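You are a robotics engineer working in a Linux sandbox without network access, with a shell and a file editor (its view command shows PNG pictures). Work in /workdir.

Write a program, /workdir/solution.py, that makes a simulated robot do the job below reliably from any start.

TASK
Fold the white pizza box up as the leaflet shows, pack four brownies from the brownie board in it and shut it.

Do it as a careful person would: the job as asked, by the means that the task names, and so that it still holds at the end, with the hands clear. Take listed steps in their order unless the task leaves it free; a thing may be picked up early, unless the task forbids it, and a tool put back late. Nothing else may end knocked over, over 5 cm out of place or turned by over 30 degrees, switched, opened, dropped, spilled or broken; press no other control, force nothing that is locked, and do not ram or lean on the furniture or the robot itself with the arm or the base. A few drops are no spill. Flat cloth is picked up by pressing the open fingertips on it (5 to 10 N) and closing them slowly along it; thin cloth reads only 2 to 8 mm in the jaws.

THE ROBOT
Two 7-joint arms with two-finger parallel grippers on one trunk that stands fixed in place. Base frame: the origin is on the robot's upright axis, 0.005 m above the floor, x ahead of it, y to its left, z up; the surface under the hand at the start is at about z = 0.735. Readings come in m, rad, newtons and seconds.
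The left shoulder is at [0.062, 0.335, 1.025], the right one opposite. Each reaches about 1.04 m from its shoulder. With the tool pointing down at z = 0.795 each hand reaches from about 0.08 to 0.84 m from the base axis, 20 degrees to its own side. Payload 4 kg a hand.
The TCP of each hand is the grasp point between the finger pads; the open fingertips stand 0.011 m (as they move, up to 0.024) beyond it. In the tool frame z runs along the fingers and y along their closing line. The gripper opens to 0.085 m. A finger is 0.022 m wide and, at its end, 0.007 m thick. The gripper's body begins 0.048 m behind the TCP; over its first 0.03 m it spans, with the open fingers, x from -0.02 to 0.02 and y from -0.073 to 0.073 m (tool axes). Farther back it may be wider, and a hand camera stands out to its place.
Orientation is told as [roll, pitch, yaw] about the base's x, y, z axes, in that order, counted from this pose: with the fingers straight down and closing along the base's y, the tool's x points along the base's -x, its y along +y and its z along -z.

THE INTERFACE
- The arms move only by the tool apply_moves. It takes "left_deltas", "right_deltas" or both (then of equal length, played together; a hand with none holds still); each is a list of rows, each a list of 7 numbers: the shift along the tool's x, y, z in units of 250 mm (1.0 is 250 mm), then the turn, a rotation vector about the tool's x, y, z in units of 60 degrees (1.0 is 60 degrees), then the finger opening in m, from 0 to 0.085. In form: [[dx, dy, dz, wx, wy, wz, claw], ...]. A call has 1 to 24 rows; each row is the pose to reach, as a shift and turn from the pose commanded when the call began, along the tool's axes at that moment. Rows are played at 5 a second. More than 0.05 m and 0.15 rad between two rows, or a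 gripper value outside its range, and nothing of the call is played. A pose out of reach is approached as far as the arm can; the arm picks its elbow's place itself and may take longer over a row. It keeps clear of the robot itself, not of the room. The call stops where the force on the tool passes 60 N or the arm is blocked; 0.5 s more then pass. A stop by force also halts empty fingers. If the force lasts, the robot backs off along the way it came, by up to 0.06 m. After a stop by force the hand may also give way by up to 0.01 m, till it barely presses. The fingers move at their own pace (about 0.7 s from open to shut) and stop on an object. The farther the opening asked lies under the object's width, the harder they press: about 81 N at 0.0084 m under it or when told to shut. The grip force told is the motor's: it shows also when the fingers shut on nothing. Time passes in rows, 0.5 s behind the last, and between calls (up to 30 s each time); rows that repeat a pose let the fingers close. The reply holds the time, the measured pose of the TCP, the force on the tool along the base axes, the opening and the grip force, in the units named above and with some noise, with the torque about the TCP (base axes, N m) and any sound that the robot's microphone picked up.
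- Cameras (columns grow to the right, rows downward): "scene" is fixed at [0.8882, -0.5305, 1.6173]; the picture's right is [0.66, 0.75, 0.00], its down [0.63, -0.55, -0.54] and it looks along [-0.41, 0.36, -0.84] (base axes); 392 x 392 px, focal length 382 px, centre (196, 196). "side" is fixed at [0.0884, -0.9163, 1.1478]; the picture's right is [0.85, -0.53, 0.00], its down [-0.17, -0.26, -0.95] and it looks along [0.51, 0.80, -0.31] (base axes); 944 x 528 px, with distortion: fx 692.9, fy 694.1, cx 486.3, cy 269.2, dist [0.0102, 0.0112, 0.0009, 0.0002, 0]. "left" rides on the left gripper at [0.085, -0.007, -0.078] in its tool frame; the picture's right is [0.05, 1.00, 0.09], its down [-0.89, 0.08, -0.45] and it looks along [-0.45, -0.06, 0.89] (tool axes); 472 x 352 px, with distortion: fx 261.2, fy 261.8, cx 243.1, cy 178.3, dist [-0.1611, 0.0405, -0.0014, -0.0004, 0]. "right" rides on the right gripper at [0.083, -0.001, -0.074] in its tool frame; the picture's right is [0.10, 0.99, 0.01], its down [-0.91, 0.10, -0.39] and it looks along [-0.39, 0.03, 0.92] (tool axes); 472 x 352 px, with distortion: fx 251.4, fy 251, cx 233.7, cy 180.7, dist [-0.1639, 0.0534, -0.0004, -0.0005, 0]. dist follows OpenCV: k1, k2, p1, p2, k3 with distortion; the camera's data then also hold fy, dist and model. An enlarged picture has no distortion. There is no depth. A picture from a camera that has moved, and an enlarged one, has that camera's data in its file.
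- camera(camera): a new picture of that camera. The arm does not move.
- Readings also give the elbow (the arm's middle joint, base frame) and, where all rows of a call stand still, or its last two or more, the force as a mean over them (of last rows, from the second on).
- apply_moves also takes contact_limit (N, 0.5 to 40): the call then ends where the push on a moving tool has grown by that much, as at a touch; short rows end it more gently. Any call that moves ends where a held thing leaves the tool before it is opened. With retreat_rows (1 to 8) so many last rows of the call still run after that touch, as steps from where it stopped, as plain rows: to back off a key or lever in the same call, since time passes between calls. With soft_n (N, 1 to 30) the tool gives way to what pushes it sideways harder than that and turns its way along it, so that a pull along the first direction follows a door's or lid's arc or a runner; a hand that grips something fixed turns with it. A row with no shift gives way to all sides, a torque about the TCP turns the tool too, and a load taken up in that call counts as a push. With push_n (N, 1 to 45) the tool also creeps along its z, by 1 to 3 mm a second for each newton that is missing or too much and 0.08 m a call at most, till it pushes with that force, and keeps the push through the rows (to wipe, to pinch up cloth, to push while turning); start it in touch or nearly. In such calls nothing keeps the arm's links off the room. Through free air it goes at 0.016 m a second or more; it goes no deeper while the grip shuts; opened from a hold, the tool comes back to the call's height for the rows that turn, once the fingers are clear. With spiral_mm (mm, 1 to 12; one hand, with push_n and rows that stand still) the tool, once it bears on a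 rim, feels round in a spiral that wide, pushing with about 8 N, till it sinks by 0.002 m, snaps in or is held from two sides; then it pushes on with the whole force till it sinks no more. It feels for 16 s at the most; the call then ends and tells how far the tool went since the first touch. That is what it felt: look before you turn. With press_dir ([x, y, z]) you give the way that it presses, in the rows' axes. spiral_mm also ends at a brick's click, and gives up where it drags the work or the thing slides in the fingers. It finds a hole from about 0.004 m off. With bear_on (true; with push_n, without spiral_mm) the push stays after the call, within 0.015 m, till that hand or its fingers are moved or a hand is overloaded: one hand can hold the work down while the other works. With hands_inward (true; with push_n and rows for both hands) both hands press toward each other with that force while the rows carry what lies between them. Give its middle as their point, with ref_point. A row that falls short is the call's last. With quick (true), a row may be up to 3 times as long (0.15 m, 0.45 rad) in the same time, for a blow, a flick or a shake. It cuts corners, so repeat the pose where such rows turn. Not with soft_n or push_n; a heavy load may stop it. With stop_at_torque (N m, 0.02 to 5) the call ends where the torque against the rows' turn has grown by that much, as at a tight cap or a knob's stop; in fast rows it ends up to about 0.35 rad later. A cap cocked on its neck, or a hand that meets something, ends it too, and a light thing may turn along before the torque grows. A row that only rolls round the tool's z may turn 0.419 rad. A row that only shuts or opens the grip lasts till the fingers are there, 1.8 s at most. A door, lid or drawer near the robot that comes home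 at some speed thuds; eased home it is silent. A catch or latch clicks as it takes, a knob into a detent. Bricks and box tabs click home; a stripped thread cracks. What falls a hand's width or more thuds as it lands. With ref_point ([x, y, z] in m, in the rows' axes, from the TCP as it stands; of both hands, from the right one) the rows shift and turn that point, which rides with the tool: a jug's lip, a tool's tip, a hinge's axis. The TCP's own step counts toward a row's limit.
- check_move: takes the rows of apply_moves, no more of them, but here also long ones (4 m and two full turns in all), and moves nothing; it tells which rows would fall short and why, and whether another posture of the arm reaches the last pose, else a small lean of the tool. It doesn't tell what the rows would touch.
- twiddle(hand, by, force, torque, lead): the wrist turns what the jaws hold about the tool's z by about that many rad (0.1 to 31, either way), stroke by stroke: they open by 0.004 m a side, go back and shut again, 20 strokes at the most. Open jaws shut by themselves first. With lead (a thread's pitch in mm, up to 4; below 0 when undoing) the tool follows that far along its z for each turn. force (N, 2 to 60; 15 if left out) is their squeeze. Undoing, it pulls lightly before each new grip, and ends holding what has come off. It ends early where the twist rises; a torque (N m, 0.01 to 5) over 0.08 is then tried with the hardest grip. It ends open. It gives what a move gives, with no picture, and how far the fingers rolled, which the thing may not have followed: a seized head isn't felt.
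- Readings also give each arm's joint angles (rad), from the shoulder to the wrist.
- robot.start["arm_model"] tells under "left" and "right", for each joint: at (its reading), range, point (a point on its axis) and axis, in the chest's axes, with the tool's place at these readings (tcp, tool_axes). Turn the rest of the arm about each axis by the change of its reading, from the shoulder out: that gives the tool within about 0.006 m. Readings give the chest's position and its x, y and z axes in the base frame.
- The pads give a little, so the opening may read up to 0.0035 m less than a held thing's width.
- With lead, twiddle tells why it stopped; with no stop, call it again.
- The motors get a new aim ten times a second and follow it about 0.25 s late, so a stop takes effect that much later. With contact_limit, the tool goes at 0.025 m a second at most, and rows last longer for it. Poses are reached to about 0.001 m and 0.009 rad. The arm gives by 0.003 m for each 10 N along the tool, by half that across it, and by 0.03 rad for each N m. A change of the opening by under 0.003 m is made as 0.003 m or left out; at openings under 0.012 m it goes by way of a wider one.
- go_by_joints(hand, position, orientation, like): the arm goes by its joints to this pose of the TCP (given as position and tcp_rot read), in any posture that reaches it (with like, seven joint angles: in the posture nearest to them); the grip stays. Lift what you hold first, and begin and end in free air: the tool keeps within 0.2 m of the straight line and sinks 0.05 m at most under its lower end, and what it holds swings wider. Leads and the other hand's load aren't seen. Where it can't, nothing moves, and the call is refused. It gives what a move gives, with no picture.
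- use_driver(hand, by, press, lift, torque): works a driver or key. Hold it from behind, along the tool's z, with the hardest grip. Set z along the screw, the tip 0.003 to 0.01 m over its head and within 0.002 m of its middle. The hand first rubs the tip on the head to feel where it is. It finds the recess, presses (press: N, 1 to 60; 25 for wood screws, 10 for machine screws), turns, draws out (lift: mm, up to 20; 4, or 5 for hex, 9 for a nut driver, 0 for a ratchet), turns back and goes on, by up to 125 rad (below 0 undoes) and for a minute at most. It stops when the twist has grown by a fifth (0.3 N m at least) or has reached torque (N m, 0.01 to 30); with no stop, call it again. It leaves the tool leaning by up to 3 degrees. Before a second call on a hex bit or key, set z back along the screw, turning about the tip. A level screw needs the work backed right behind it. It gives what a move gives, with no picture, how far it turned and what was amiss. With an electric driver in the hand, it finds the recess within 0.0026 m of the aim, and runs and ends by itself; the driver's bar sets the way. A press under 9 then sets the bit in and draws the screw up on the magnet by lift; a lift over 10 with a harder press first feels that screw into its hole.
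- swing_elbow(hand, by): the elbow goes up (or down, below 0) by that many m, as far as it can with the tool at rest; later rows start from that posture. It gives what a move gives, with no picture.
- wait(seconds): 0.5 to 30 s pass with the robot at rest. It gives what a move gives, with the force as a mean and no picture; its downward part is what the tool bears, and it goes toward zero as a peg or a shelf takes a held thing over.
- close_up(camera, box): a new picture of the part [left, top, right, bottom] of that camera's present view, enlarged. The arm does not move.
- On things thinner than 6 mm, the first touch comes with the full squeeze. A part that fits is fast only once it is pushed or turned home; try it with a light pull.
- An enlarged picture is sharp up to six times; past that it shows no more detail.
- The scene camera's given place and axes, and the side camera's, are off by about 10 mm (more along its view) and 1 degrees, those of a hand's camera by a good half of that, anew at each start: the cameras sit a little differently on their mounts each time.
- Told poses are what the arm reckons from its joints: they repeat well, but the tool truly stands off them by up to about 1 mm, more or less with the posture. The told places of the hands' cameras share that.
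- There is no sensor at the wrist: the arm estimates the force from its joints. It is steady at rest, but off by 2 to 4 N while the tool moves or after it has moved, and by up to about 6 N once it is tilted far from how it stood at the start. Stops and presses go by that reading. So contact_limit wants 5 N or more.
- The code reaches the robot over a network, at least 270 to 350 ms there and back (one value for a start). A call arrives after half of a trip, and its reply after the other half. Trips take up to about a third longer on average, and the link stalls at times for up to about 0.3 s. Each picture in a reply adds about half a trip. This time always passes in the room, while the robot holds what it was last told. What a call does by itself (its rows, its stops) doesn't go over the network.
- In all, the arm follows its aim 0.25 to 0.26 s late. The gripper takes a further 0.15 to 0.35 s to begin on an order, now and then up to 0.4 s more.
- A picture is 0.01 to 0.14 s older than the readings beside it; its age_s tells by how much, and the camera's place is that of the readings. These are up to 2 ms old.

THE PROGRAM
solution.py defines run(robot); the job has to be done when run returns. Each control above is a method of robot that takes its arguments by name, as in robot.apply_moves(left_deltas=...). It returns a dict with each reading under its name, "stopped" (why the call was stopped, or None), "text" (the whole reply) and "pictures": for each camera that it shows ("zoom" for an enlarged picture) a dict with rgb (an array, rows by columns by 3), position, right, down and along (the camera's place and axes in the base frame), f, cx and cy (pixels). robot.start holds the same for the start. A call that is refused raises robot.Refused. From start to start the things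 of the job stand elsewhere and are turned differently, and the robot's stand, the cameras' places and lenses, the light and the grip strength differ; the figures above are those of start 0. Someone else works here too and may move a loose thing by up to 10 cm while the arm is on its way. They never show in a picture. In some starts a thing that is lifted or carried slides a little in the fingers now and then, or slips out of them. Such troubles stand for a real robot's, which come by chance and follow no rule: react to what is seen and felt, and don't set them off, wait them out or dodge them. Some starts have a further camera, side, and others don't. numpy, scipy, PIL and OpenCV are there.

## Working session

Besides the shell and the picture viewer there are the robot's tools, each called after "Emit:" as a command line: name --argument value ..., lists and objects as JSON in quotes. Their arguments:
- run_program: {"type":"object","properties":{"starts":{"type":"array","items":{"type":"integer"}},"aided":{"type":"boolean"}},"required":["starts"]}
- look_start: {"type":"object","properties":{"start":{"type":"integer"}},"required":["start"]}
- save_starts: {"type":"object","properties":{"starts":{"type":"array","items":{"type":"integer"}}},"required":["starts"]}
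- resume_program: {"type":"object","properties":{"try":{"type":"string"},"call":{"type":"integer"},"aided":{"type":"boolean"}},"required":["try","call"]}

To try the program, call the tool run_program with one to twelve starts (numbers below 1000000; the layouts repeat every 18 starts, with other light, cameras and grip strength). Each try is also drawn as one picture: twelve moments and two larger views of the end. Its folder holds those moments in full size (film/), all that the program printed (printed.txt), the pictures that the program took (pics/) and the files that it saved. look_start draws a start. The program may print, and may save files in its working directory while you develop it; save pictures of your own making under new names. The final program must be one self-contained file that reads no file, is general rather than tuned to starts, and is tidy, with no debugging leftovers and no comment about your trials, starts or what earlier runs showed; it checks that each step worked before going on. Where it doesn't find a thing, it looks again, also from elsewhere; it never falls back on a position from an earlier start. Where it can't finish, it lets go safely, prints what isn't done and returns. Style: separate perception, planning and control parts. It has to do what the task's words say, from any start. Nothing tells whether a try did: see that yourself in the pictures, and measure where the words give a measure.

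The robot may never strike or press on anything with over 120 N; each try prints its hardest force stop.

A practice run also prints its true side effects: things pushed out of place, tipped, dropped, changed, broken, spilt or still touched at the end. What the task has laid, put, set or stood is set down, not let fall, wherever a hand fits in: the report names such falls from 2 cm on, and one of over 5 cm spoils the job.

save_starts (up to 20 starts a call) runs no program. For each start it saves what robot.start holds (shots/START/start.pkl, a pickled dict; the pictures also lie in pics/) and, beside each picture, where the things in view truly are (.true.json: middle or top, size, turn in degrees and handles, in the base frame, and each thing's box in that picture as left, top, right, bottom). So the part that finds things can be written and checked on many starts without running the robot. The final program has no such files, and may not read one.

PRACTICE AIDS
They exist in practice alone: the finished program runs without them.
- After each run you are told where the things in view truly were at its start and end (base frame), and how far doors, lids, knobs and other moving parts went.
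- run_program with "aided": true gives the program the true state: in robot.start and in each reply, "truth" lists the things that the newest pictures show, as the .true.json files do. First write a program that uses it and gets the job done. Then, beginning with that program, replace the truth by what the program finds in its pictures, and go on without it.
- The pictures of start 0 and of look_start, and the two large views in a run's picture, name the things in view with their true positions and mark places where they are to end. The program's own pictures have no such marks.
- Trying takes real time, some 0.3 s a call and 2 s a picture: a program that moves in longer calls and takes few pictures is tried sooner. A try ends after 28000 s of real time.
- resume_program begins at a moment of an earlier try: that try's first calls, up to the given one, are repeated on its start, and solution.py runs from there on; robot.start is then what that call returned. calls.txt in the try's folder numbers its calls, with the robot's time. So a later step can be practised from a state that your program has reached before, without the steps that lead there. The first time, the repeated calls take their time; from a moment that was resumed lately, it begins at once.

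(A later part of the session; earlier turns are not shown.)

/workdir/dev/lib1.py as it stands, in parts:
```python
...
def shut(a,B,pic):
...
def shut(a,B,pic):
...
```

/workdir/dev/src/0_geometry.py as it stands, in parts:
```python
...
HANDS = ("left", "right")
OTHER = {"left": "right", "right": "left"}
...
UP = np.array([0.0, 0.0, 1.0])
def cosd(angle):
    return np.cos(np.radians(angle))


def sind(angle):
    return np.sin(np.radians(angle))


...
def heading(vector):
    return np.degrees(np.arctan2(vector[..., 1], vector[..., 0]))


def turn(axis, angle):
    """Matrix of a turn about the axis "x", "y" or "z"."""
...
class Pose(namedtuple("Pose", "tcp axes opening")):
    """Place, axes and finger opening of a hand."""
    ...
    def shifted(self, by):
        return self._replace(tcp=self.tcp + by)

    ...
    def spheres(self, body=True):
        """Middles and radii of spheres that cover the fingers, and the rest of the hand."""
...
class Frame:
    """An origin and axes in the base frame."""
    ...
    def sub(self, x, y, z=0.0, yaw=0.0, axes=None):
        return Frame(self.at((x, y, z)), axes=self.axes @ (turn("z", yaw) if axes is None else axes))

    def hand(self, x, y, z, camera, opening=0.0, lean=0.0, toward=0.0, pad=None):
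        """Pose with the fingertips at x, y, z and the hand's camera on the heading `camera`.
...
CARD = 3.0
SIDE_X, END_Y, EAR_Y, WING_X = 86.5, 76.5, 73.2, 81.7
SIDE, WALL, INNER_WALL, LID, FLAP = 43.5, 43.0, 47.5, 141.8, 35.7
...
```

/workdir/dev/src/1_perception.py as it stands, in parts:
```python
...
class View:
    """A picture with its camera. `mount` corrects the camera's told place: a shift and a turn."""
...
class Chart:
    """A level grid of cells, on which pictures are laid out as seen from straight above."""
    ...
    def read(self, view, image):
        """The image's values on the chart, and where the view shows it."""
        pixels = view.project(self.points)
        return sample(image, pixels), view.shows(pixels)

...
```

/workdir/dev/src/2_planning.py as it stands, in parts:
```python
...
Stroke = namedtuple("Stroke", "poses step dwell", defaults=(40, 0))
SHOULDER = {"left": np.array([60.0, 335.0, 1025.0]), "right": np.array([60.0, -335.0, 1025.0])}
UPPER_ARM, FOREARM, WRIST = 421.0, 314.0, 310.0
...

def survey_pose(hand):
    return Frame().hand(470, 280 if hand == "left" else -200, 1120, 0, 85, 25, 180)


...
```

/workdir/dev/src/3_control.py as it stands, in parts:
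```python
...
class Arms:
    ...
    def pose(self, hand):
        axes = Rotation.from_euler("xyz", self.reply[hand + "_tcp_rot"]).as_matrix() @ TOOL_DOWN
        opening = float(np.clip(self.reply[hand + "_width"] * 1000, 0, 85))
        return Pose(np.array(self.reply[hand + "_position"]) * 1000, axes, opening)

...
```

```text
truly, parts that move: white pizza box front wall turns from 90 (shut) to 0 (open) degrees: -0 at the start, -0 to -0 on the way, 0 at the end; white pizza box wall top turns from 90 (shut) to 0 (open) degrees: -0 at the start, -0 to -0 on the way, 0 at the end; white pizza box right front ear turns from 90 (shut) to 0 (open) degrees: -0 at the start, -0 to -0 on the way, -0 at the end; white pizza box inner wall turns from 90 (shut) to 0 (open) degrees: 0 at the start, 0 to 0 on the way, 0 at the end; white pizza box right side turns from 90 (shut) to 0 (open) degrees: 0 at the start, 0 to 0 on the way, 0 at the end; white pizza box left front ear turns from 90 (shut) to 0 (open) degrees: -0 at the start, -0 to -0 on the way, 0 at the end; white pizza box left side turns from 90 (shut) to 0 (open) degrees: 0 at the start, 0 to 0 on the way, -0 at the end; white pizza box back wall turns from 90 (shut) to 0 (open) degrees: -0 at the start, -0 to -0 on the way, -0 at the end
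survey 0.50 0.99 [480.9 124.8 739.7] 9.5
calib 0.99 [481.6 127.2 738.9] 9.6
{'left': array([-99., 203.,   0.]), 'right': array([-108.,  -98.,    0.])}
touch [np.float64(5.7), np.float64(-1.2)] [array([ 0.2, -0.1,  0. ]), array([-2.5, -1. , 11. ])]  box 482 128 y10 t0
drag [481.6 187.2 738.9] -10.4 [array([-1.9,  0.3,  0.7]), array([ 0.8, -4.4,  9.8])]  box 482 186 y-8 t0
 box 481 185 y-8 t0

start 35: the program ran to its end; ended at 78 s after 34 calls; force stops 0; side effects: none; picture: runs/047_start35/film.png
truly, at the start (base frame, m): white pizza box middle [0.454, 0.155, 0.74], turned -111.0 degrees; brownie middle [0.522, -0.261, 0.765], turned -175.0 degrees; white pizza box inside top [0.455, 0.154, 0.742], turned -111.0 degrees; brownie middle [0.463, -0.186, 0.765], turned -7.0 degrees; brownie middle [0.489, -0.113, 0.765], turned 64.0 degrees; brownie middle [0.583, -0.196, 0.765], turned 113.0 degrees; white pizza box front wall middle [0.362, 0.19, 0.74], turned to -0.0 degrees (shut 90.0, open 0.0); white pizza box wall top middle [0.339, 0.199, 0.74], turned to -0.0 degrees (shut 90.0, open 0.0); white pizza box right side middle [0.415, 0.054, 0.74], turned to 0.0 degrees (shut 90.0, open 0.0); white pizza box left side middle [0.492, 0.256, 0.74], turned to 0.0 degrees (shut 90.0, open 0.0); brownie board middle [0.517, -0.193, 0.745], turned 57.0 degrees; white pizza box back wall middle [0.545, 0.12, 0.74], turned to -0.0 degrees (shut 90.0, open 0.0); white pizza box inner wall middle [0.316, 0.208, 0.74], turned to 0.0 degrees (shut 90.0, open 0.0); white pizza box right front ear middle [0.321, 0.09, 0.74], turned to -0.0 degrees (shut 90.0, open 0.0); white pizza box left front ear middle [0.399, 0.292, 0.74], turned to -0.0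 degrees (shut 90.0, open 0.0); white pizza box right back ear middle [0.506, 0.019, 0.74], turned to 0.0 degrees (shut 90.0, open 0.0)
truly, at the end (base frame, m): white pizza box middle [0.454, 0.157, 0.74], turned -111.0 degrees; brownie middle [0.522, -0.261, 0.765], turned -175.0 degrees; white pizza box inside top [0.456, 0.157, 0.742], turned -111.0 degrees; brownie middle [0.463, -0.186, 0.765], turned -7.0 degrees; brownie middle [0.489, -0.113, 0.765], turned 64.0 degrees; brownie middle [0.583, -0.196, 0.765], turned 113.0 degrees; white pizza box left front ear middle [0.399, 0.294, 0.74], turned to 0.0 degrees (shut 90.0, open 0.0); white pizza box right side middle [0.416, 0.056, 0.74], turned to 0.1 degrees (shut 90.0, open 0.0); white pizza box right back ear middle [0.508, 0.022, 0.74], turned to 0.0 degrees (shut 90.0, open 0.0); white pizza box back wall middle [0.546, 0.122, 0.74], turned to 0.0 degrees (shut 90.0, open 0.0); white pizza box inner wall middle [0.316, 0.209, 0.74], turned to -0.0 degrees (shut 90.0, open 0.0); white pizza box wall top middle [0.339, 0.201, 0.74], turned to -0.0 degrees (shut 90.0, open 0.0); white pizza box front wall middle [0.363, 0.192, 0.74], turned to 0.1 degrees (shut 90.0, open 0.0); white pizza box right front ear middle [0.322, 0.092, 0.74], turned to 0.1 degrees (shut 90.0, open 0.0); white pizza box left side middle [0.493, 0.258, 0.74], turned to 0.0 degrees (shut 90.0, open 0.0); white pizza box left back ear middle [0.584, 0.224, 0.74], turned to 0.0 degrees (shut 90.0, open 0.0)
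truly, parts that move: white pizza box front wall turns from 90 (shut) to 0 (open) degrees: -0 at the start, -0 to 0.1 on the way, 0.1 at the end; white pizza box wall top turns from 90 (shut) to 0 (open) degrees: -0 at the start, -0 to -0 on the way, -0 at the end; white pizza box right side turns from 90 (shut) to 0 (open) degrees: 0 at the start, 0 to 0.1 on the way, 0.1 at the end; white pizza box left side turns from 90 (shut) to 0 (open) degrees: 0 at the start, 0 to 0 on the way, 0 at the end; white pizza box back wall turns from 90 (shut) to 0 (open) degrees: -0 at the start, -0 to -0 on the way, 0 at the end; white pizza box inner wall turns from 90 (shut) to 0 (open) degrees: 0 at the start, 0 to 0 on the way, -0 at the end; white pizza box right front ear turns from 90 (shut) to 0 (open) degrees: -0 at the start, -0 to 0.1 on the way, 0.1 at the end; white pizza box left front ear turns from 90 (shut) to 0 (open) degrees: -0 at the start, -0 to -0 on the way, 0 at the end
survey 0.61 0.99 [452.5 155.4 741.7] -110.6
calib 1.00 [453.1 154.4 739.4] -110.9
{'left': array([-108.,  -98.,    0.]), 'right': array([108.,  -0.,   0.])}
touch [np.float64(-2.0), np.float64(-2.4)] [array([-0.9,  1. , 12.3]), array([-1. , -2. ,  9.1])]  box 454 155 y-111 t0
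drag [453.1 214.4 739.4] -90.9 [array([ 0.9, -0.6, 10.7]), array([-2.8, -4. ,  8.5])]  box 454 157 y-111 t0
```

```bash
cd /workdir; grep -h "NOTE" runs/*/printed.txt | sed 's/NOTE [0-9.]* //; s/[0-9]\+/N/g' | sort | uniq -c | sort -rn | cut -c1-520 | head -20
cat > dev/load.py <<'E'
import pickle,glob,json,time,sys,os
exec(''.join(open(f).read() for f in sorted(glob.glob('/workdir/dev/src/*.py'))))
np.set_printoptions(suppress=True,precision=1,linewidth=200)
def load(f,mounts=None):
    d=pickle.load(open(f,'rb'))
    v=View(d['name'],d['picture'],d['mount'] if mounts is None else mounts[d['name']],{h:Pose(*p) for h,p in d['hands'].items()})
    v.truth=d['truth']; v.d=d
    return v
def grid(ims,cols,out='/workdir/pics/m.png'):
    H=max(i.shape[0] for i in ims);W=max(i.shape[1] for i in ims)
    M=np.zeros((H*((len(ims)+cols-1)//cols),W*cols,3),np.uint8)
    for k,i in enumerate(ims):
        i=np.clip(i,0,255).astype(np.uint8); i=i if i.ndim==3 else i[...,None]
        M[k//cols*H:k//cols*H+i.shape[0],k%cols*W:k%cols*W+i.shape[1]]=i
    cv2.imwrite(out,M[...,::-1])
E
python3 - <<'E'
exec(open('/workdir/dev/load.py').read())
ims=[]
for r in sorted(glob.glob('runs/047_*')):
    fs=sorted(glob.glob(r+'/**/v*.pkl',recursive=True))
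    ch=Chart((100,-650),(1050,800),742,4.4)
    acc=0;n=0
    for f in fs[:2]:
        v=load(f); c=[ch.read(v,v.rgb[...,k]) for k in range(3)]
        acc=acc+np.stack([x[0] for x in c],-1)*c[0][1][...,None]; n=n+c[0][1]*1.
    ims.append((acc/np.maximum(n,1)[...,None]).transpose(1,0,2)[::-1,::-1])
grid(ims,4)
E
```

```text
      7 ['stopped in row N (right hand): the held thing left the tool; the commanded pose is now the measured one']
      4 ['stopped in row N (left hand): the held thing left the tool; the commanded pose is now the measured one'] []
      4 ['stopped in row N (left hand): the force on the tool passed its limit at N N (the readings are from after the stop); the commanded pose is now the measured one']
      4 ['left hand out of reach, approached as far as the arm can: row N (row N: joint N at its end (N is at the shoulder); short by N.N m and N.N rad)'] []
      4  ['hardest press of base, trunk or arm so far: N N\nstops so far: N, the hardest at N N'] []
      2 ['stopped in row N (left hand): the force on the tool passed its limit at N N (the readings are from after the stop); the commanded pose is now the measured one'] []
      2  ['stopped in row N (right hand): the held thing left the tool; the commanded pose is now the measured one'] []
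      1 pre N.N N.N [N] | shut N.N N.N [N] | up N.N N.N [N] | held N.N N.N [N] | ['stopped in row N (right hand): the held thing left the tool; the commanded pose is now the measured one']
      1 ['stopped in row N (right hand): the held thing left the tool; the commanded pose is now the measured one'] []
      1 ['right hand out of reach, approached as far as the arm can: row N (row N: the arm would meet the other arm; short by N.N m and N.N rad)']
      1 ['heard: click, click'] [('heard', 'click, click')]
      1  ['hardest press of base, trunk or arm so far: N N\nstops so far: N, the hardest at N N\nstopped in row N (right hand): the force on the tool passed its limit at N N (the readings are from after the stop) (forearm on the other arm); the commanded pose is now the measured one'] []
      1  N.N N.N N: ['stopped in row N (right hand): the held thing left the tool; the commanded pose is now the measured one']
      1  N.N N.N N.N: pre -N.N N.N [] | shut N.N N.N [] | ['stopped in row N (right hand): the held thing left the tool; the commanded pose is now the measured one']
      1  N.N N.N N.N: ['stopped in row N (right hand): the held thing left the tool; the commanded pose is now the measured one']
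```

View /workdir/pics/m.png

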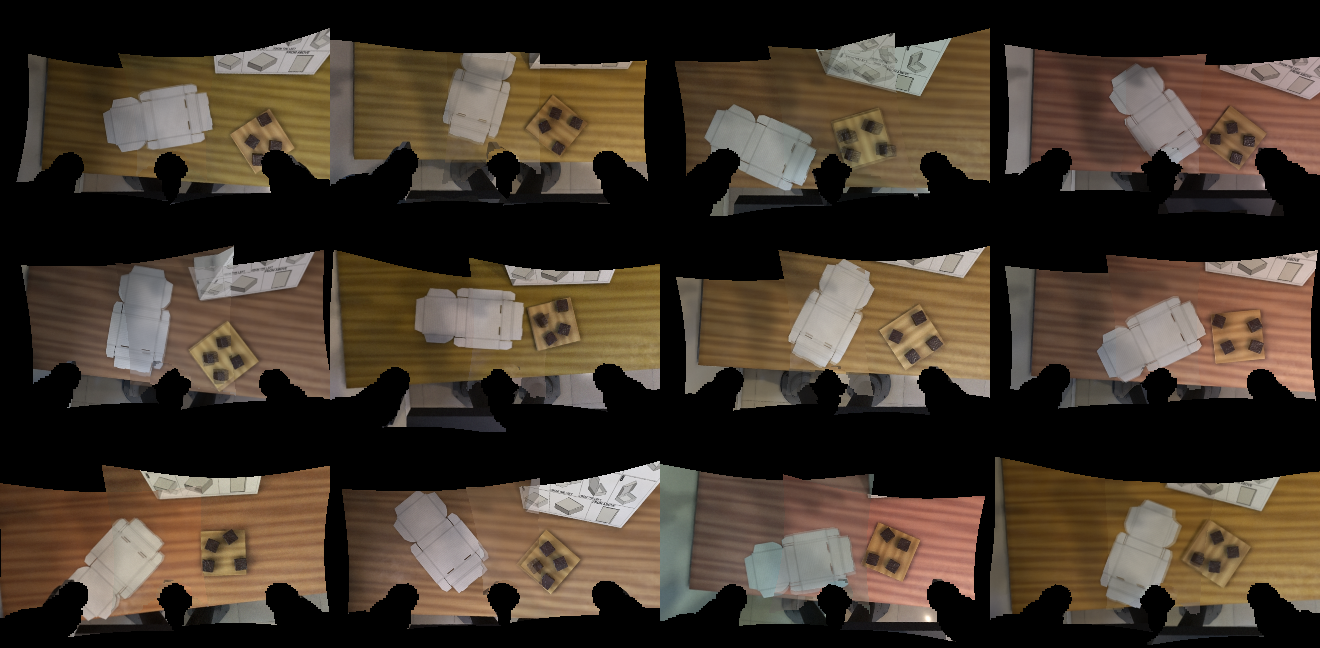

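```bash
cd /workdir; python3 - <<'E'
s=open('dev/src/2_planning.py').read()
s=s[:s.index('def survey_pose')]
s+='''def elbows(hand, wrists):
    """Where the elbow stands for these wrist places, if it is as high as it can be."""
    line = wrists - SHOULDER[hand]
    length = np.linalg.norm(line, axis=-1, keepdims=True)
    way = line / length
    along = np.clip((length ** 2 + UPPER_ARM ** 2 - FOREARM ** 2) / (2 * length), -UPPER_ARM, UPPER_ARM)
    across = UP - way * way[..., 2:]
    across /= np.linalg.norm(across, axis=-1, keepdims=True)
    return SHOULDER[hand] + along * way + np.sqrt(UPPER_ARM ** 2 - along ** 2) * across


def reach_margin(hand, poses, shifts=np.zeros(3)):
    """How much reach is left at the worst of the poses, for each shift of them; a degree counts 2 mm."""
    fingers, camera = (np.array([pose.axes[:, k] for pose in poses]) for k in (2, 0))
    wrists = np.array([pose.tcp for pose in poses]) - WRIST * fingers + np.asarray(shifts)[..., None, :]
    length = np.linalg.norm(wrists - SHOULDER[hand], axis=-1)
    forearm = wrists - elbows(hand, wrists)
    forearm /= np.linalg.norm(forearm, axis=-1, keepdims=True)
    bend = np.degrees(np.arccos(np.clip((forearm * fingers).sum(axis=-1), -1, 1)))
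    roll = np.degrees(np.arctan2((forearm * np.cross(fingers, camera)).sum(axis=-1), (forearm * camera).sum(axis=-1)))
    roll_left = 165 - np.abs(roll) + 3 * np.maximum(25 - bend, 0)
    return np.min([725 - length, length - 265, 2 * (115 - bend), 2 * roll_left], axis=(0, -1))


def arm_spheres(hand, pose):
    wrist = pose.tcp - WRIST * pose.axes[:, 2]
    elbow = elbows(hand, wrist)
    links = np.vstack([np.linspace(SHOULDER[hand], elbow, 8), np.linspace(elbow, wrist, 7)])
    middles, radii = pose.spheres()
    return np.vstack([middles, links]), np.concatenate([radii, np.full(len(links), 52)])


def arm_gap(hand, poses, other_pose):
    """The least room between one arm in these poses and the other arm."""
    middles, radii = (np.concatenate(part) for part in zip(*(arm_spheres(hand, pose) for pose in poses)))
    other_middles, other_radii = arm_spheres(OTHER[hand], other_pose)
    return (np.linalg.norm(middles[:, None] - other_middles, axis=2) - radii[:, None] - other_radii).min()


def poses_of(strokes):
    return [pose for stroke in strokes for pose in stroke.poses]


def survey_poses(hand):
    side, y = (1, 300) if hand == "left" else (-1, -200)
    room = Frame()
    return [room.hand(560, y, 1150, 0, 85, 45, 180), room.hand(480, y, 1060, 0, 85, 10, 180),
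            room.hand(460, y, 1060, side * 85, 85)]


def rest_pose(hand):
    return Frame().hand(480, 520 if hand == "left" else -300, 1020, 0, 85)


def hover_pose(hand, spot, height, swing=0.0, lean=0.0):
    """Over a spot or as near as the arm gets at ease, the camera swung out of the arm's line."""
    line = (spot - SHOULDER[hand]) * (1, 1, 0)
    length = np.linalg.norm(line)
    x, y, _ = SHOULDER[hand] + line * np.clip(length, 400 + 330 * sind(lean), 620 + 330 * sind(lean)) / length
    return Frame((x, y, spot[2]), heading(line) + swing).hand(0, 0, height, 0, 85, lean, 180)

'''
open('dev/src/2_planning.py','w').write(s)
E
cat > dev/src/2b_folds.py <<'E'

# The folds. A flap's frame lies on its crease, with x pointing outward along the flat flap.

def outward(side):
    return 90 - 90 * side


def pressing_pose(box, x, y, camera, lean, toward):
    """Shut fingers, their lowest corner on the box's floor."""
    corner = 11 * abs(cosd(camera - toward)) + 7 * abs(sind(camera - toward))
    return box.hand(x, y, CARD + corner * sind(lean), camera, 0, lean, toward)


def side_strokes(box, side, camera):
    """A pad lifts the side wall by its edge, then folds it far over, so that it springs back upright."""
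    flap = box.sub(side * SIDE_X, 0, yaw=outward(side))
    bite, radius = SIDE - 9, 0.7 * SIDE

    def pad(x, z):
        return flap.hand(x, 0, z + 0.7, camera - outward(side), 60, 6, 0, pad=0)

    over = [pad(SIDE, 2), pad(0.75 * SIDE, 0.41 * SIDE), pad(0.5 * SIDE, 0.58 * SIDE)]
    over += [pad(radius * cosd(a) + 1.5 * sind(a), 1.5 + radius * sind(a) - 1.5 * cosd(a))
             for a in np.linspace(90, 155, 5)]
    return [Stroke([pad(SIDE + 8, 70), pad(SIDE + 8, 8)]),
            Stroke([pad(SIDE + 8, -3), pad(bite, -3), pad(bite, -3)], 5),
            Stroke([pad(bite * cosd(a), (bite + 2) * sind(a)) for a in np.linspace(6, 55, 9)], 6),
            Stroke([pad(SIDE + 6, 23), pad(SIDE + 6, 3)], 12),
            Stroke(over, 9, dwell=6),
            Stroke(over[-2:2:-1] + [pad(0.5 * SIDE, radius + 5), pad(0.5 * SIDE, 80)], 15)]


def ear_strokes(box, side, end):
    """Shut fingers fold an ear flat against its side wall, from where it springs back square."""
    slope = 77

    def behind(angle, up=16):
        thick = 1.5 + 11 * abs(sind(angle)) + 7 * abs(cosd(angle))
        along, inward = 36 * cosd(angle) + thick * sind(angle), 36 * sind(angle) - thick * cosd(angle)
        return box.hand(side * (SIDE_X + up * cosd(slope) - inward * sind(slope)), end * (EAR_Y + along),
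                        1.5 + up * sind(slope) + inward * cosd(slope) / 2, 90, 0, 12, outward(side))

    return [Stroke([behind(-20, 70), behind(-20)]),
            Stroke([behind(a) for a in np.linspace(0, 90, 7)], 10),
            Stroke([behind(a) for a in np.linspace(90, 170, 7)] + [behind(170)] * 3, 10),
            Stroke([behind(a) for a in np.linspace(170, 90, 4)] + [behind(90, 80)], 15)]


def upright_strokes(box, side):
    """Pushes a side wall back upright after its ears were folded."""
    flap = box.sub(side * SIDE_X, 0, yaw=outward(side))

    def tips(x, z):
        return flap.hand(x, 0, z, 90 - outward(side))

    return [Stroke([tips(30, 85), tips(30, 30)]), Stroke([tips(7, 30), tips(7, 30), tips(25, 30)], 8),
            Stroke([tips(30, 90)])]


def front_frame(box):
    return box.sub(0, -END_Y, yaw=-90)


def on_inner_wall(wall, bend, along):
    """A point on the inner wall's back, with the front wall at one angle and the inner wall bent by another."""
    angle = wall + bend
    return (WALL * cosd(wall) + along * cosd(angle) + 1.5 * sind(angle),
            1.5 + WALL * sind(wall) + along * sind(angle) - 1.5 * cosd(angle))


def front_lift_strokes(box):
    """A pad lifts the front's free edge and breaks its creases."""
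    flap, length = front_frame(box), WALL + INNER_WALL

    def pad(x, z, lean=7):
        return flap.hand(x, 0, z + 0.7, -90, 50, lean, 0, pad=0)

    def on_edge(wall, bend, bite, lean=7):
        x, z = on_inner_wall(wall, bend, INNER_WALL)
        return pad(x - bite, z - 3, lean)

    def on_back(wall, bend):
        x, z = on_inner_wall(wall, bend, 44)
        return pad(x - 2 * sind(wall + bend), z + 2 * cosd(wall + bend), 0)

    return [Stroke([pad(length + 8, 90), pad(length + 8, 8)]),
            Stroke([pad(length + 8, -3), pad(length - 10, -3), pad(length - 10, -3)], 5),
            Stroke([pad(length - 11, 15), pad(length - 10, 5), pad(length + 3, 4), pad(length + 3, -1),
                    pad(length - 10, -1)], 4),
            Stroke([on_edge(3, 4, 10), on_edge(6, 11, 10), on_edge(9, 22, 9), on_edge(12, 36, 7, 3)], 8),
            Stroke([on_edge(15, 52, 5, 0), on_edge(20, 70, 3, 0)], 8),
            *(Stroke([on_back(*angles)], 8) for angles in ((30, 80), (48, 74), (65, 71), (82, 69))),
            Stroke([pad(5, 76, 0), pad(40, 72, 0), pad(70, 72, 0), pad(70, 100, 0)], 15)]


def front_roll_strokes(box):
    """Rolls the inner wall over the ears and squeezes it against the front wall at its foot."""
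    flap = front_frame(box)

    def tips(x, z):
        return flap.hand(x, 0, z, -90)

    def inner_pad(x, z, opening, lean=0):
        return flap.hand(x, 0, z, -90, opening, lean, 0, pad=180)

    strokes = [Stroke([tips(85, 100)] * 4 + [tips(85, 62)])]
    for wall, bend in ((36, 38), (52, 48), (68, 58), (81, 70), (83, 86), (85, 102)):
        x, z = on_inner_wall(wall, bend, 40)
        strokes.append(Stroke([tips(x + 5, z)], 7))
    strokes += [Stroke([inner_pad(-33, 45.5, 0, -14)], 7),
                Stroke([inner_pad(-33, 45.5, opening, -14) for opening in [*range(4, 45, 4), 44, 44]], 7),
                Stroke([inner_pad(-37, 42, 44)], 7)]
    for angle, radius in ((15, 32), (30, 34), (45, 36), (55, 38), (63, 42)):
        x = -7 - radius * cosd(angle) - 1.5 * sind(angle)
        strokes.append(Stroke([inner_pad(x, 42 - radius * sind(angle), 5 - x)] * 2, 5))
    return strokes + [Stroke([inner_pad(2 - opening, 4.5, opening)] * 3, 5) for opening in (26, 22, 18, 14, 10, 7)]


def front_seat_strokes(box):
    """Lets go of the front and presses on its top, which puts the tabs into their slots."""
    flap = front_frame(box)
    astride = flap.hand(-3, 0, 6, -90, 26)

    def tips(z):
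        return flap.hand(-6, 0, z, -90)

    return [Stroke([astride] * 4, 5), Stroke([astride.shifted(70 * UP)]), Stroke([tips(70)] * 4 + [tips(52)]),
            *(Stroke([tips(z)], 4) for z in (44, 40, 36))]


def lid_frame(box, wall, slope):
    """On the lid's crease, with z up the lid and y out of its back; both angles count from lying flat."""
    return box.sub(0, END_Y + WALL * cosd(wall), 1.5 + WALL * sind(wall), axes=turn("x", slope - 90))


def lid_lift_strokes(box):
    """A pad lifts the lid by the edge of its flap till it stands, and the fingers take hold of it."""
    flap, length = box.sub(0, END_Y, yaw=90), WALL + LID + FLAP
    bite = LID + FLAP - 7

    def pad(x, z, lean=7):
        return flap.hand(x, 0, z + 0.8, -90, 44, lean, 0, pad=0)

    def on_lid(wall, slope, along=bite, lean=7):
        return pad(WALL * cosd(wall) + along * cosd(slope), WALL * sind(wall) + along * sind(slope) - 1, lean)

    standing = lid_frame(box, 8, 90)
    return [Stroke([pad(length + 8, 90), pad(length + 8, 8)]),
            Stroke([pad(length + 8, -3), pad(length - 7, -3), pad(length - 7, -3)], 5),
            Stroke([on_lid(2, 5), on_lid(4, 12)], 10),
            Stroke([on_lid(5, 22), on_lid(4, 35)], 12),
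            Stroke([on_lid(2, 50), on_lid(2, 62)], 15),
            Stroke([on_lid(5, 75, 160, 3), on_lid(8, 89, 155, 0)], 20),
            Stroke([on_lid(8, 89, 125, 0)] + [standing.hand(0, 1.5 - gap / 2, 125, 0, gap) for gap in (30, 20, 10)]
                   + [standing.hand(0, 0, 125, 0, 1)] * 4)]


def back_wall_strokes(box):
    """Pulls the held lid forward till the back wall stands, and lets both spring back."""
    def holding(wall, slope, opening=1, up=125):
        return lid_frame(box, wall, slope).hand(0, 0, up, 0, opening)

    return [Stroke([holding(25, 90), holding(45, 90), holding(60, 93)], 10),
            Stroke([holding(75, 97), holding(92, 100)], 10),
            Stroke([holding(70, 88), holding(50, 80)] + [holding(50, 80, 40)] * 4, 20),
            Stroke([holding(45, 70, 40), holding(45, 70, 40, 200)], 20)]


LID_AT_REST = (38.5, 72)


def wing_pinch(box, side, angle, opening, up=105):
    wing = lid_frame(box, *LID_AT_REST).sub(side * WING_X, 0, yaw=-side * angle)
    return wing.hand(side * 28, 0, up, 0, opening, 15, outward(side))


def wing_grasp_strokes(box, side):
    return [Stroke([wing_pinch(box, side, 0, 50, 200), wing_pinch(box, side, 0, 50)]),
            Stroke([wing_pinch(box, side, 0, 1)] * 2)]


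def wing_turn_strokes(box, side):
    """Turns the held wing in as far as the fingers fit, and lets it go."""
    def turning(start, end, count):
        return [wing_pinch(box, side, angle, 1) for angle in np.linspace(start, end, count)]

    return [Stroke(turning(0, 60, 9)), Stroke(turning(60, 125, 9)),
            Stroke(turning(125, 60, 5) + [wing_pinch(box, side, 60, 25)] * 2 + [wing_pinch(box, side, 60, 25, 200)])]


def across_wing(box, side, out, front, up=116, back=1.5, opening=None, lean=25, away=0):
    """One pad behind the lid near a wing's crease, the other by `out` and `front` from it, on the wing."""
    span = np.array([out / cosd(lean), front])
    width = np.linalg.norm(span)
    axes = turn("y", side * lean) @ turn("z", side * np.degrees(np.arctan2(*span)))
    pivot = lid_frame(box, LID_AT_REST[0] + 8, 90).sub(side * (WING_X - 20 + away), back, up, axes=axes)
    return pivot.hand(side * 11, -width / 2, 0, 0, width if opening is None else opening)


def wing_flatten_strokes(box, side):
    """Squeezes a wing flat against the lid, from where it springs back square."""
    def across(*place, **more):
        return across_wing(box, side, *place, **more)

    def folding(start, end, count):
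        return [across(20 + 26 * cosd(a) + 1.5 * sind(a), 1.5 + 26 * sind(a) - 1.5 * cosd(a))
                for a in np.linspace(start, end, count)]

    return [Stroke([across(50, 35, up, 58, lean=0, away=55) for up in (170, 116)]
                   + [across(50, 35, 116, 58), across(50, 35), across(46, 24), across(46, 24)]),
            Stroke(folding(55, 100, 7)), Stroke(folding(100, 140, 6)),
            Stroke([across(0, 14), across(0, 8), across(0, 7, opening=5)])]


def wing_release_strokes(box, side):
    return [Stroke([across_wing(box, side, 0, 7, opening=50), across_wing(box, side, 15, 60, back=45),
                    across_wing(box, side, 15, 60, 190, 60, lean=0, away=10)])]


def flap_pinch(box, share, angle, opening, up=12):
    """On the lid's flap, with the lid laid back by a share of the way that keeps the hand upright."""
    wall, slope = np.array(LID_AT_REST) * (1 - share) + np.array([28, 50]) * share
    return lid_frame(box, wall, slope).sub(-40, 0, LID, axes=turn("x", angle)).hand(0, 0, up, 0, opening)


def flap_grasp_strokes(box):
    return [Stroke([flap_pinch(box, 0, 0, 50, 60), flap_pinch(box, 0, 0, 50)]), Stroke([flap_pinch(box, 0, 0, 1)] * 2)]


def flap_turn_strokes(box):
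    """Creases the flap only so far that its spring later holds the lid shut."""
    return [Stroke([flap_pinch(box, t, 100 * t, 1) for t in np.linspace(0, 1, 11)]),
            Stroke([flap_pinch(box, t, 50 + 50 * t, 1) for t in np.linspace(1, 0, 6)]),
            Stroke([flap_pinch(box, 0, 50, 30)] * 2 + [flap_pinch(box, 0, 50, 30, 60)])]


def shutting_turns(box):
    """Strokes of both hands in turn: the left lays the lid over, the right tucks its flap in."""
    def front(y, z, lean=45):
        return box.hand(0, y - 7 * cosd(lean), z - 7 * sind(lean), 0, 0, lean, -90)

    def back(y, z):
        return box.hand(0, y + 7, z, 0)

    def on_flap(slope, bend):
        angle = slope + bend
        return front(END_Y + LID * cosd(slope) + 20 * cosd(angle) + 1.5 * sind(angle),
                     1.5 + WALL + LID * sind(slope) + 20 * sind(angle) - 1.5 * cosd(angle), 30)

    return [("left", Stroke([back(250, 220), back(230, 58)])),
            ("right", Stroke([front(-100, 90), front(-100, 32), front(-79, 32)])),
            *(("left", Stroke([back(*spot)], 10)) for spot in ((130, 58), (100, 58), (80, 60), (62, 60), (48, 57))),
            ("right", Stroke([front(-125, 40), front(-125, 135, 30), on_flap(143, 50)])),
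            ("right", Stroke([on_flap(150, 50), on_flap(159, 50)], 10)),
            ("left", Stroke([back(55, 75), back(100, 60), back(100, 30), back(79, 30)], 20)),
            ("right", Stroke([on_flap(159, bend) for bend in (70, 85, 100, 112)], 5)),
            ("right", Stroke([on_flap(164, 112), on_flap(169, 108)], 5)),
            ("right", Stroke([front(-90, 55, 30), front(-90, 110, 20)], 15)),
            ("right", Stroke([front(-48, 100, 15), front(-48, 60, 15)], 15)),
            ("right", Stroke([front(-48, 46, 15)], 5))]

E
mv dev/src/2_planning.py dev/src/2a_planning.py
python3 - <<'E'
exec(open('/workdir/dev/load.py').read())
def fold_poses(B):
    P={h:[] for h in HANDS}
    for h,s in (('left',-1),('right',1)):
        P[h]+=poses_of(side_strokes(B,s,90)+ear_strokes(B,s,-1)+ear_strokes(B,s,1))
        P[OTHER[h]].append(pressing_pose(B,-s*40,0,outward(s),25,outward(-s)))
    P['right']+=poses_of(front_lift_strokes(B)+front_roll_strokes(B))
    P['left'].append(pressing_pose(B,-35,30,135,25,135))
    return P
def lid_poses(B):
    L=lid_lift_strokes(B)+back_wall_strokes(B)+flap_grasp_strokes(B)+flap_turn_strokes(B)
    for s in (-1,1): L+=wing_grasp_strokes(B,s)+wing_turn_strokes(B,s)+wing_flatten_strokes(B,s)+wing_release_strokes(B,s)
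    P={'left':poses_of(L),'right':[pressing_pose(B,25,0,0,20,0),B.hand(-36,31,8,90,38,12,-90)]}
    for h,s in shutting_turns(B): P[h]+=s.poses
    return P
xs=np.arange(400,621,30);ys=np.arange(280,-1,-40)
for name,f,yaws in (('fold',fold_poses,(-105,-90,-70)),('lid',lid_poses,(-45,-30,-15,0,15))):
    rows=[]
    for yaw in yaws:
        P=f(Frame((0,0,740),yaw)); S=np.stack([*np.meshgrid(xs,ys),np.zeros((len(ys),len(xs)))],-1)
        m=[reach_margin(h,P[h],S) for h in HANDS]
        rows.append([' '.join('%4d%s'%(min(a,b),'lr'[int(b<a)]) for a,b in zip(r0,r1)) for r0,r1 in zip(*m)])
    for k in range(0,len(yaws),3):
        print(name,yaws[k:k+3],xs)
        for y,*r in zip(ys,*rows[k:k+3]): print('%3d'%y,' | '.join(r))
E
```

```text
fold (-105, -90, -70) [400 430 460 490 520 550 580 610]
280    7r   -8r  -25r  -43r  -62r  -81r -101r -121r |   -9l  -17r  -34r  -52r  -70r  -89r -109r -129r |  -66l  -38l  -43r  -60r  -79r -100r -124r -148r
240   23l   23r    5r  -12r  -31r  -51r  -72r  -93r |  -21l    7l   -2r  -20r  -40r  -59r  -80r -101r |  -74l  -45l  -16l  -29r  -52r  -76r -100r -125r
200   16l   45l   36r   17r   -2r  -23r  -44r  -66r |  -27l    1l   28r    9r  -10r  -31r  -52r  -74r |  -75l  -46l  -17l   -4r  -28r  -53r  -78r -103r
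160   14l   43l   58l   46r   25r    4r  -17r  -40r |  -27l    1l   30l   38r   18r   -3r  -25r  -47r |  -71l  -43l  -14l   14l   -6r  -31r  -57r  -83r
120   16l   45l   64l   71l   52r   30r    7r  -16r |  -22l    6l   35l   64l   45r   23r    0r  -22r |  -59l  -32l   -5l   22l   13r  -12r  -38r  -65r
 80   24l   53l   71l   78l   76l   55l   25l   -3l |  -11l   16l   44l   72l   71r   48r   24r    0r |  -41l  -16l    9l   36l   32r    5r  -21r  -48r
 40   36l   57r   78r   84l   73l   44l   15l  -13l |    3l   30l   57l   84l   84r   72r   47r   22r |  -17l    4l   28l   53l   49r   22r   -5r  -33r
  0    8r   30r   53r   78r   59l   31l    3l  -24l |   22l   47l   73l   99r   91r   73l   44l   15l |    9l   30l   52l   75l   64r   36r    8r  -20r
lid (-45, -30, -15) [400 430 460 490 520 550 580 610]
280  -27l  -33l  -42l  -70l  -99l -128l -157l -186l |  -16l   -9l  -32l  -51l  -79l -108l -136l -165l |  -36l  -43r  -63r  -84r -105r -127r -149r -172r
240  -23l  -33l  -43l  -71l -100l -129l -158l -187l |   -8l   -3l  -31l  -48l  -76l -105l -134l -162l |  -51l  -30l  -34r  -56r  -78r -100r -123r -147r
200  -13l  -32l  -46l  -75l -103l -132l -160l -189l |  -16l   -1l  -30l  -47l  -75l -104l -133l -161l |  -59l  -37l  -13l  -29r  -52r  -75r  -98r -122r
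160  -15r  -31l  -51l  -80l -108l -136l -165l -194l |  -27r   -6r  -29l  -47l  -76l -105l -133l -162l |  -59l  -37l  -13l  -10l  -32l  -61l  -90l -118l
120  -52r  -39r  -59l  -87l -115l -143l -171l -200l |  -55r  -32r  -28l  -50l  -79l -108l -136l -165l |  -51l  -30l   -7l   -7l  -32l  -60l  -89l -117l
 80  -88r  -73r  -68l  -96l -123l -151l -179l -208l |  -79r  -53r  -27l  -56l  -84l -112l -141l -169l |  -45l  -22l    1l   -8l  -33l  -61l  -90l -119l
 40 -123r -104r  -82r -106l -134l -161l -189l -217l |  -97r  -69r  -40r  -63l  -91l -119l -147l -175l |  -33l  -12l    9l  -23l  -43l  -70l  -98l -126l
  0 -153r -129r -104r -119l -146l -173l -201l -228l | -106r  -76r  -47r  -72l  -99l -127l -155l -183l |  -18r    3l   -4l  -30l  -57l  -84l -112l -139l
lid (0, 15) [400 430 460 490 520 550 580 610]
280  -76l  -74r  -93r -113r -134r -155r -177r -199r |  -95l  -99r -118r -137r -157r -177r -198r -220r
240  -82l  -62l  -64r  -85r -106r -128r -150r -173r |  -99l  -83l  -87r -107r -128r -149r -171r -193r
200  -81l  -61l  -40l  -57r  -79r -101r -124r -148r |  -93l  -78l  -59l  -78r -100r -122r -144r -167r
160  -81l  -61l  -40l  -30r  -53r  -76r -100r -124r |  -92l  -75l  -55l  -50r  -73r  -95r -118r -142r
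120  -72l  -54l  -33l  -10l  -28r  -52r  -76r -101r |  -90l  -73l  -53l  -31l  -47r  -70r  -94r -118r
 80  -58l  -39l  -20l    1l   -4r  -29r  -55l  -84l |  -78l  -62l  -43l  -22l  -22r  -46r  -70r  -95r
 40  -51l  -30l   -7l   16l   -9l  -35l  -64l  -92l |  -59l  -44l  -27l   -7l    1r  -23r  -48r  -74r
  0  -38l  -18l    3l    8l  -21l  -46l  -75l -103l |  -35l  -22l   -6l   12l   13l   -2r  -28r  -56l
```

```bash
cd /workdir; ls; ls dev dev/src; wc -l dev/src/*; cat dev/src/0_geometry.py
```

```text
dev
pics
runs
shots
solution.py
start0
dev:
dbg.py
last.sh
lib0.py
lib1.py
load.py
mont.py
src
t_blank.py

dev/src:
0_geometry.py
1_perception.py
2a_planning.py
2b_folds.py
3_control.py
  136 dev/src/0_geometry.py
  217 dev/src/1_perception.py
  102 dev/src/2a_planning.py
  261 dev/src/2b_folds.py
  104 dev/src/3_control.py
  820 total
"""Fold the pizza box as the leaflet shows, pack four brownies in it and shut it.

Lengths are in mm and angles in degrees. The box's frame lies on the table under the
middle of its floor, with y toward the lid, x toward the right side wall and z up.
"""
import itertools
import re
from collections import namedtuple

import cv2
import numpy as np
from scipy import ndimage
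from scipy.optimize import least_squares
from scipy.spatial.transform import Rotation

# ------------------------------------------------------------------------- geometry

HANDS = ("left", "right")
OTHER = {"left": "right", "right": "left"}
TOOL_DOWN = np.diag([-1.0, 1.0, -1.0])
UP = np.array([0.0, 0.0, 1.0])


def cosd(angle):
    return np.cos(np.radians(angle))


def sind(angle):
    return np.sin(np.radians(angle))


def wrap(angle, period=360):
    return (angle + period / 2) % period - period / 2


def heading(vector):
    return np.degrees(np.arctan2(vector[..., 1], vector[..., 0]))


def turn(axis, angle):
    """Matrix of a turn about the axis "x", "y" or "z"."""
    i, j = {"x": (1, 2), "y": (2, 0), "z": (0, 1)}[axis]
    matrix = np.eye(3)
    matrix[i, i] = matrix[j, j] = cosd(angle)
    matrix[j, i] = sind(angle)
    matrix[i, j] = -matrix[j, i]
    return matrix


def tip_reach(opening):
    """How far the fingertips stand beyond the TCP at this opening."""
    return np.sqrt(57.15 ** 2 - (opening / 2 - 4.9) ** 2) - 32.5


class Pose(namedtuple("Pose", "tcp axes opening")):
    """Place, axes and finger opening of a hand."""

    @property
    def tips(self):
        return self.tcp + self.axes[:, 2] * tip_reach(self.opening)

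    def shifted(self, by):
        return self._replace(tcp=self.tcp + by)

    def opened(self, opening):
        return self._replace(opening=opening)

    def spheres(self, body=True):
        """Middles and radii of spheres that cover the fingers, and the rest of the hand."""
        half, tip = self.opening / 2, tip_reach(self.opening)
        finger = [(half + 5, tip - 8, 14), (half + 8, tip - 28, 16), (half + 20, tip - 52, 24), (48, -66, 27)]
        local = [(0, side * y, z, r) for y, z, r in finger for side in (-1, 1)]
        if body:
            local += [(0, 0, -z, 52) for z in range(95, 330, 45)] + [(85, 0, -78, 32), (55, 0, -140, 48)]
        local = np.array(local, float)
        return self.tcp + local[:, :3] @ self.axes.T, local[:, 3]


class Frame:
    """An origin and axes in the base frame."""

    def __init__(self, origin=(0, 0, 0), yaw=0.0, axes=None):
        self.origin = np.array(origin, float)
        self.axes = turn("z", yaw) if axes is None else axes

    @property
    def yaw(self):
        return heading(self.axes[:, 0])

    def at(self, points):
        return self.origin + np.asarray(points, float) @ self.axes.T

    def local(self, points):
        return (np.asarray(points, float) - self.origin) @ self.axes

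    def sub(self, x, y, z=0.0, yaw=0.0, axes=None):
        return Frame(self.at((x, y, z)), axes=self.axes @ (turn("z", yaw) if axes is None else axes))

    def hand(self, x, y, z, camera, opening=0.0, lean=0.0, toward=0.0, pad=None):
        """Pose with the fingertips at x, y, z and the hand's camera on the heading `camera`.

        The wrist leans by `lean` to the heading `toward`. With `pad`, the point is the
        pad's edge of the finger on that heading instead of the middle between the fingers.
        """
        axes = self.axes @ turn("z", toward) @ turn("y", lean) @ turn("z", camera - toward + 180) @ TOOL_DOWN
        offset = np.array([0.0, 0.0, tip_reach(opening)])
        if pad is not None:
            offset[1] = np.sign(axes[:, 1] @ self.axes @ (cosd(pad), sind(pad), 0)) * opening / 2
        return Pose(self.at((x, y, z)) - axes @ offset, axes, opening)


def apart(one, other, radius=150):
    """How far two places of one thing differ, with their turn counted at this radius."""
    shift = np.linalg.norm((one.origin - other.origin)[:2])
    return shift + radius * np.radians(abs(wrap(one.yaw - other.yaw)))


class Failure(Exception):
    """A step could not be done."""


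# The blank: creases and panels.
CARD = 3.0
SIDE_X, END_Y, EAR_Y, WING_X = 86.5, 76.5, 73.2, 81.7
SIDE, WALL, INNER_WALL, LID, FLAP = 43.5, 43.0, 47.5, 141.8, 35.7
RIM = 45.0

# Cut edges of the blank's right half, from the front to the back.
FRONT_CUT = [(0, -167), (29, -167), (31, -170), (63, -170), (65, -167), (80.5, -167), (84, -130)]
SIDE_CUT = [(90, -129), (117.5, -129), (127.5, -109), (127.5, -75), (130, -74),
            (130, 74), (127.5, 75), (127.5, 104), (117.5, 123.8), (95, 123.8)]
LID_CUT = [(95, 131), (100, 136), (116.7, 164), (116.7, 242), (82.5, 255.5), (82.5, 262.5),
           (77, 262.5), (65, 297), (0, 297)]
BLANK_OUTLINE = np.array([(x, y, 0) for x, y in FRONT_CUT + SIDE_CUT + LID_CUT], float)
BLANK_OUTLINE = np.vstack([BLANK_OUTLINE, BLANK_OUTLINE[::-1] * (-1, 1, 1)])
```

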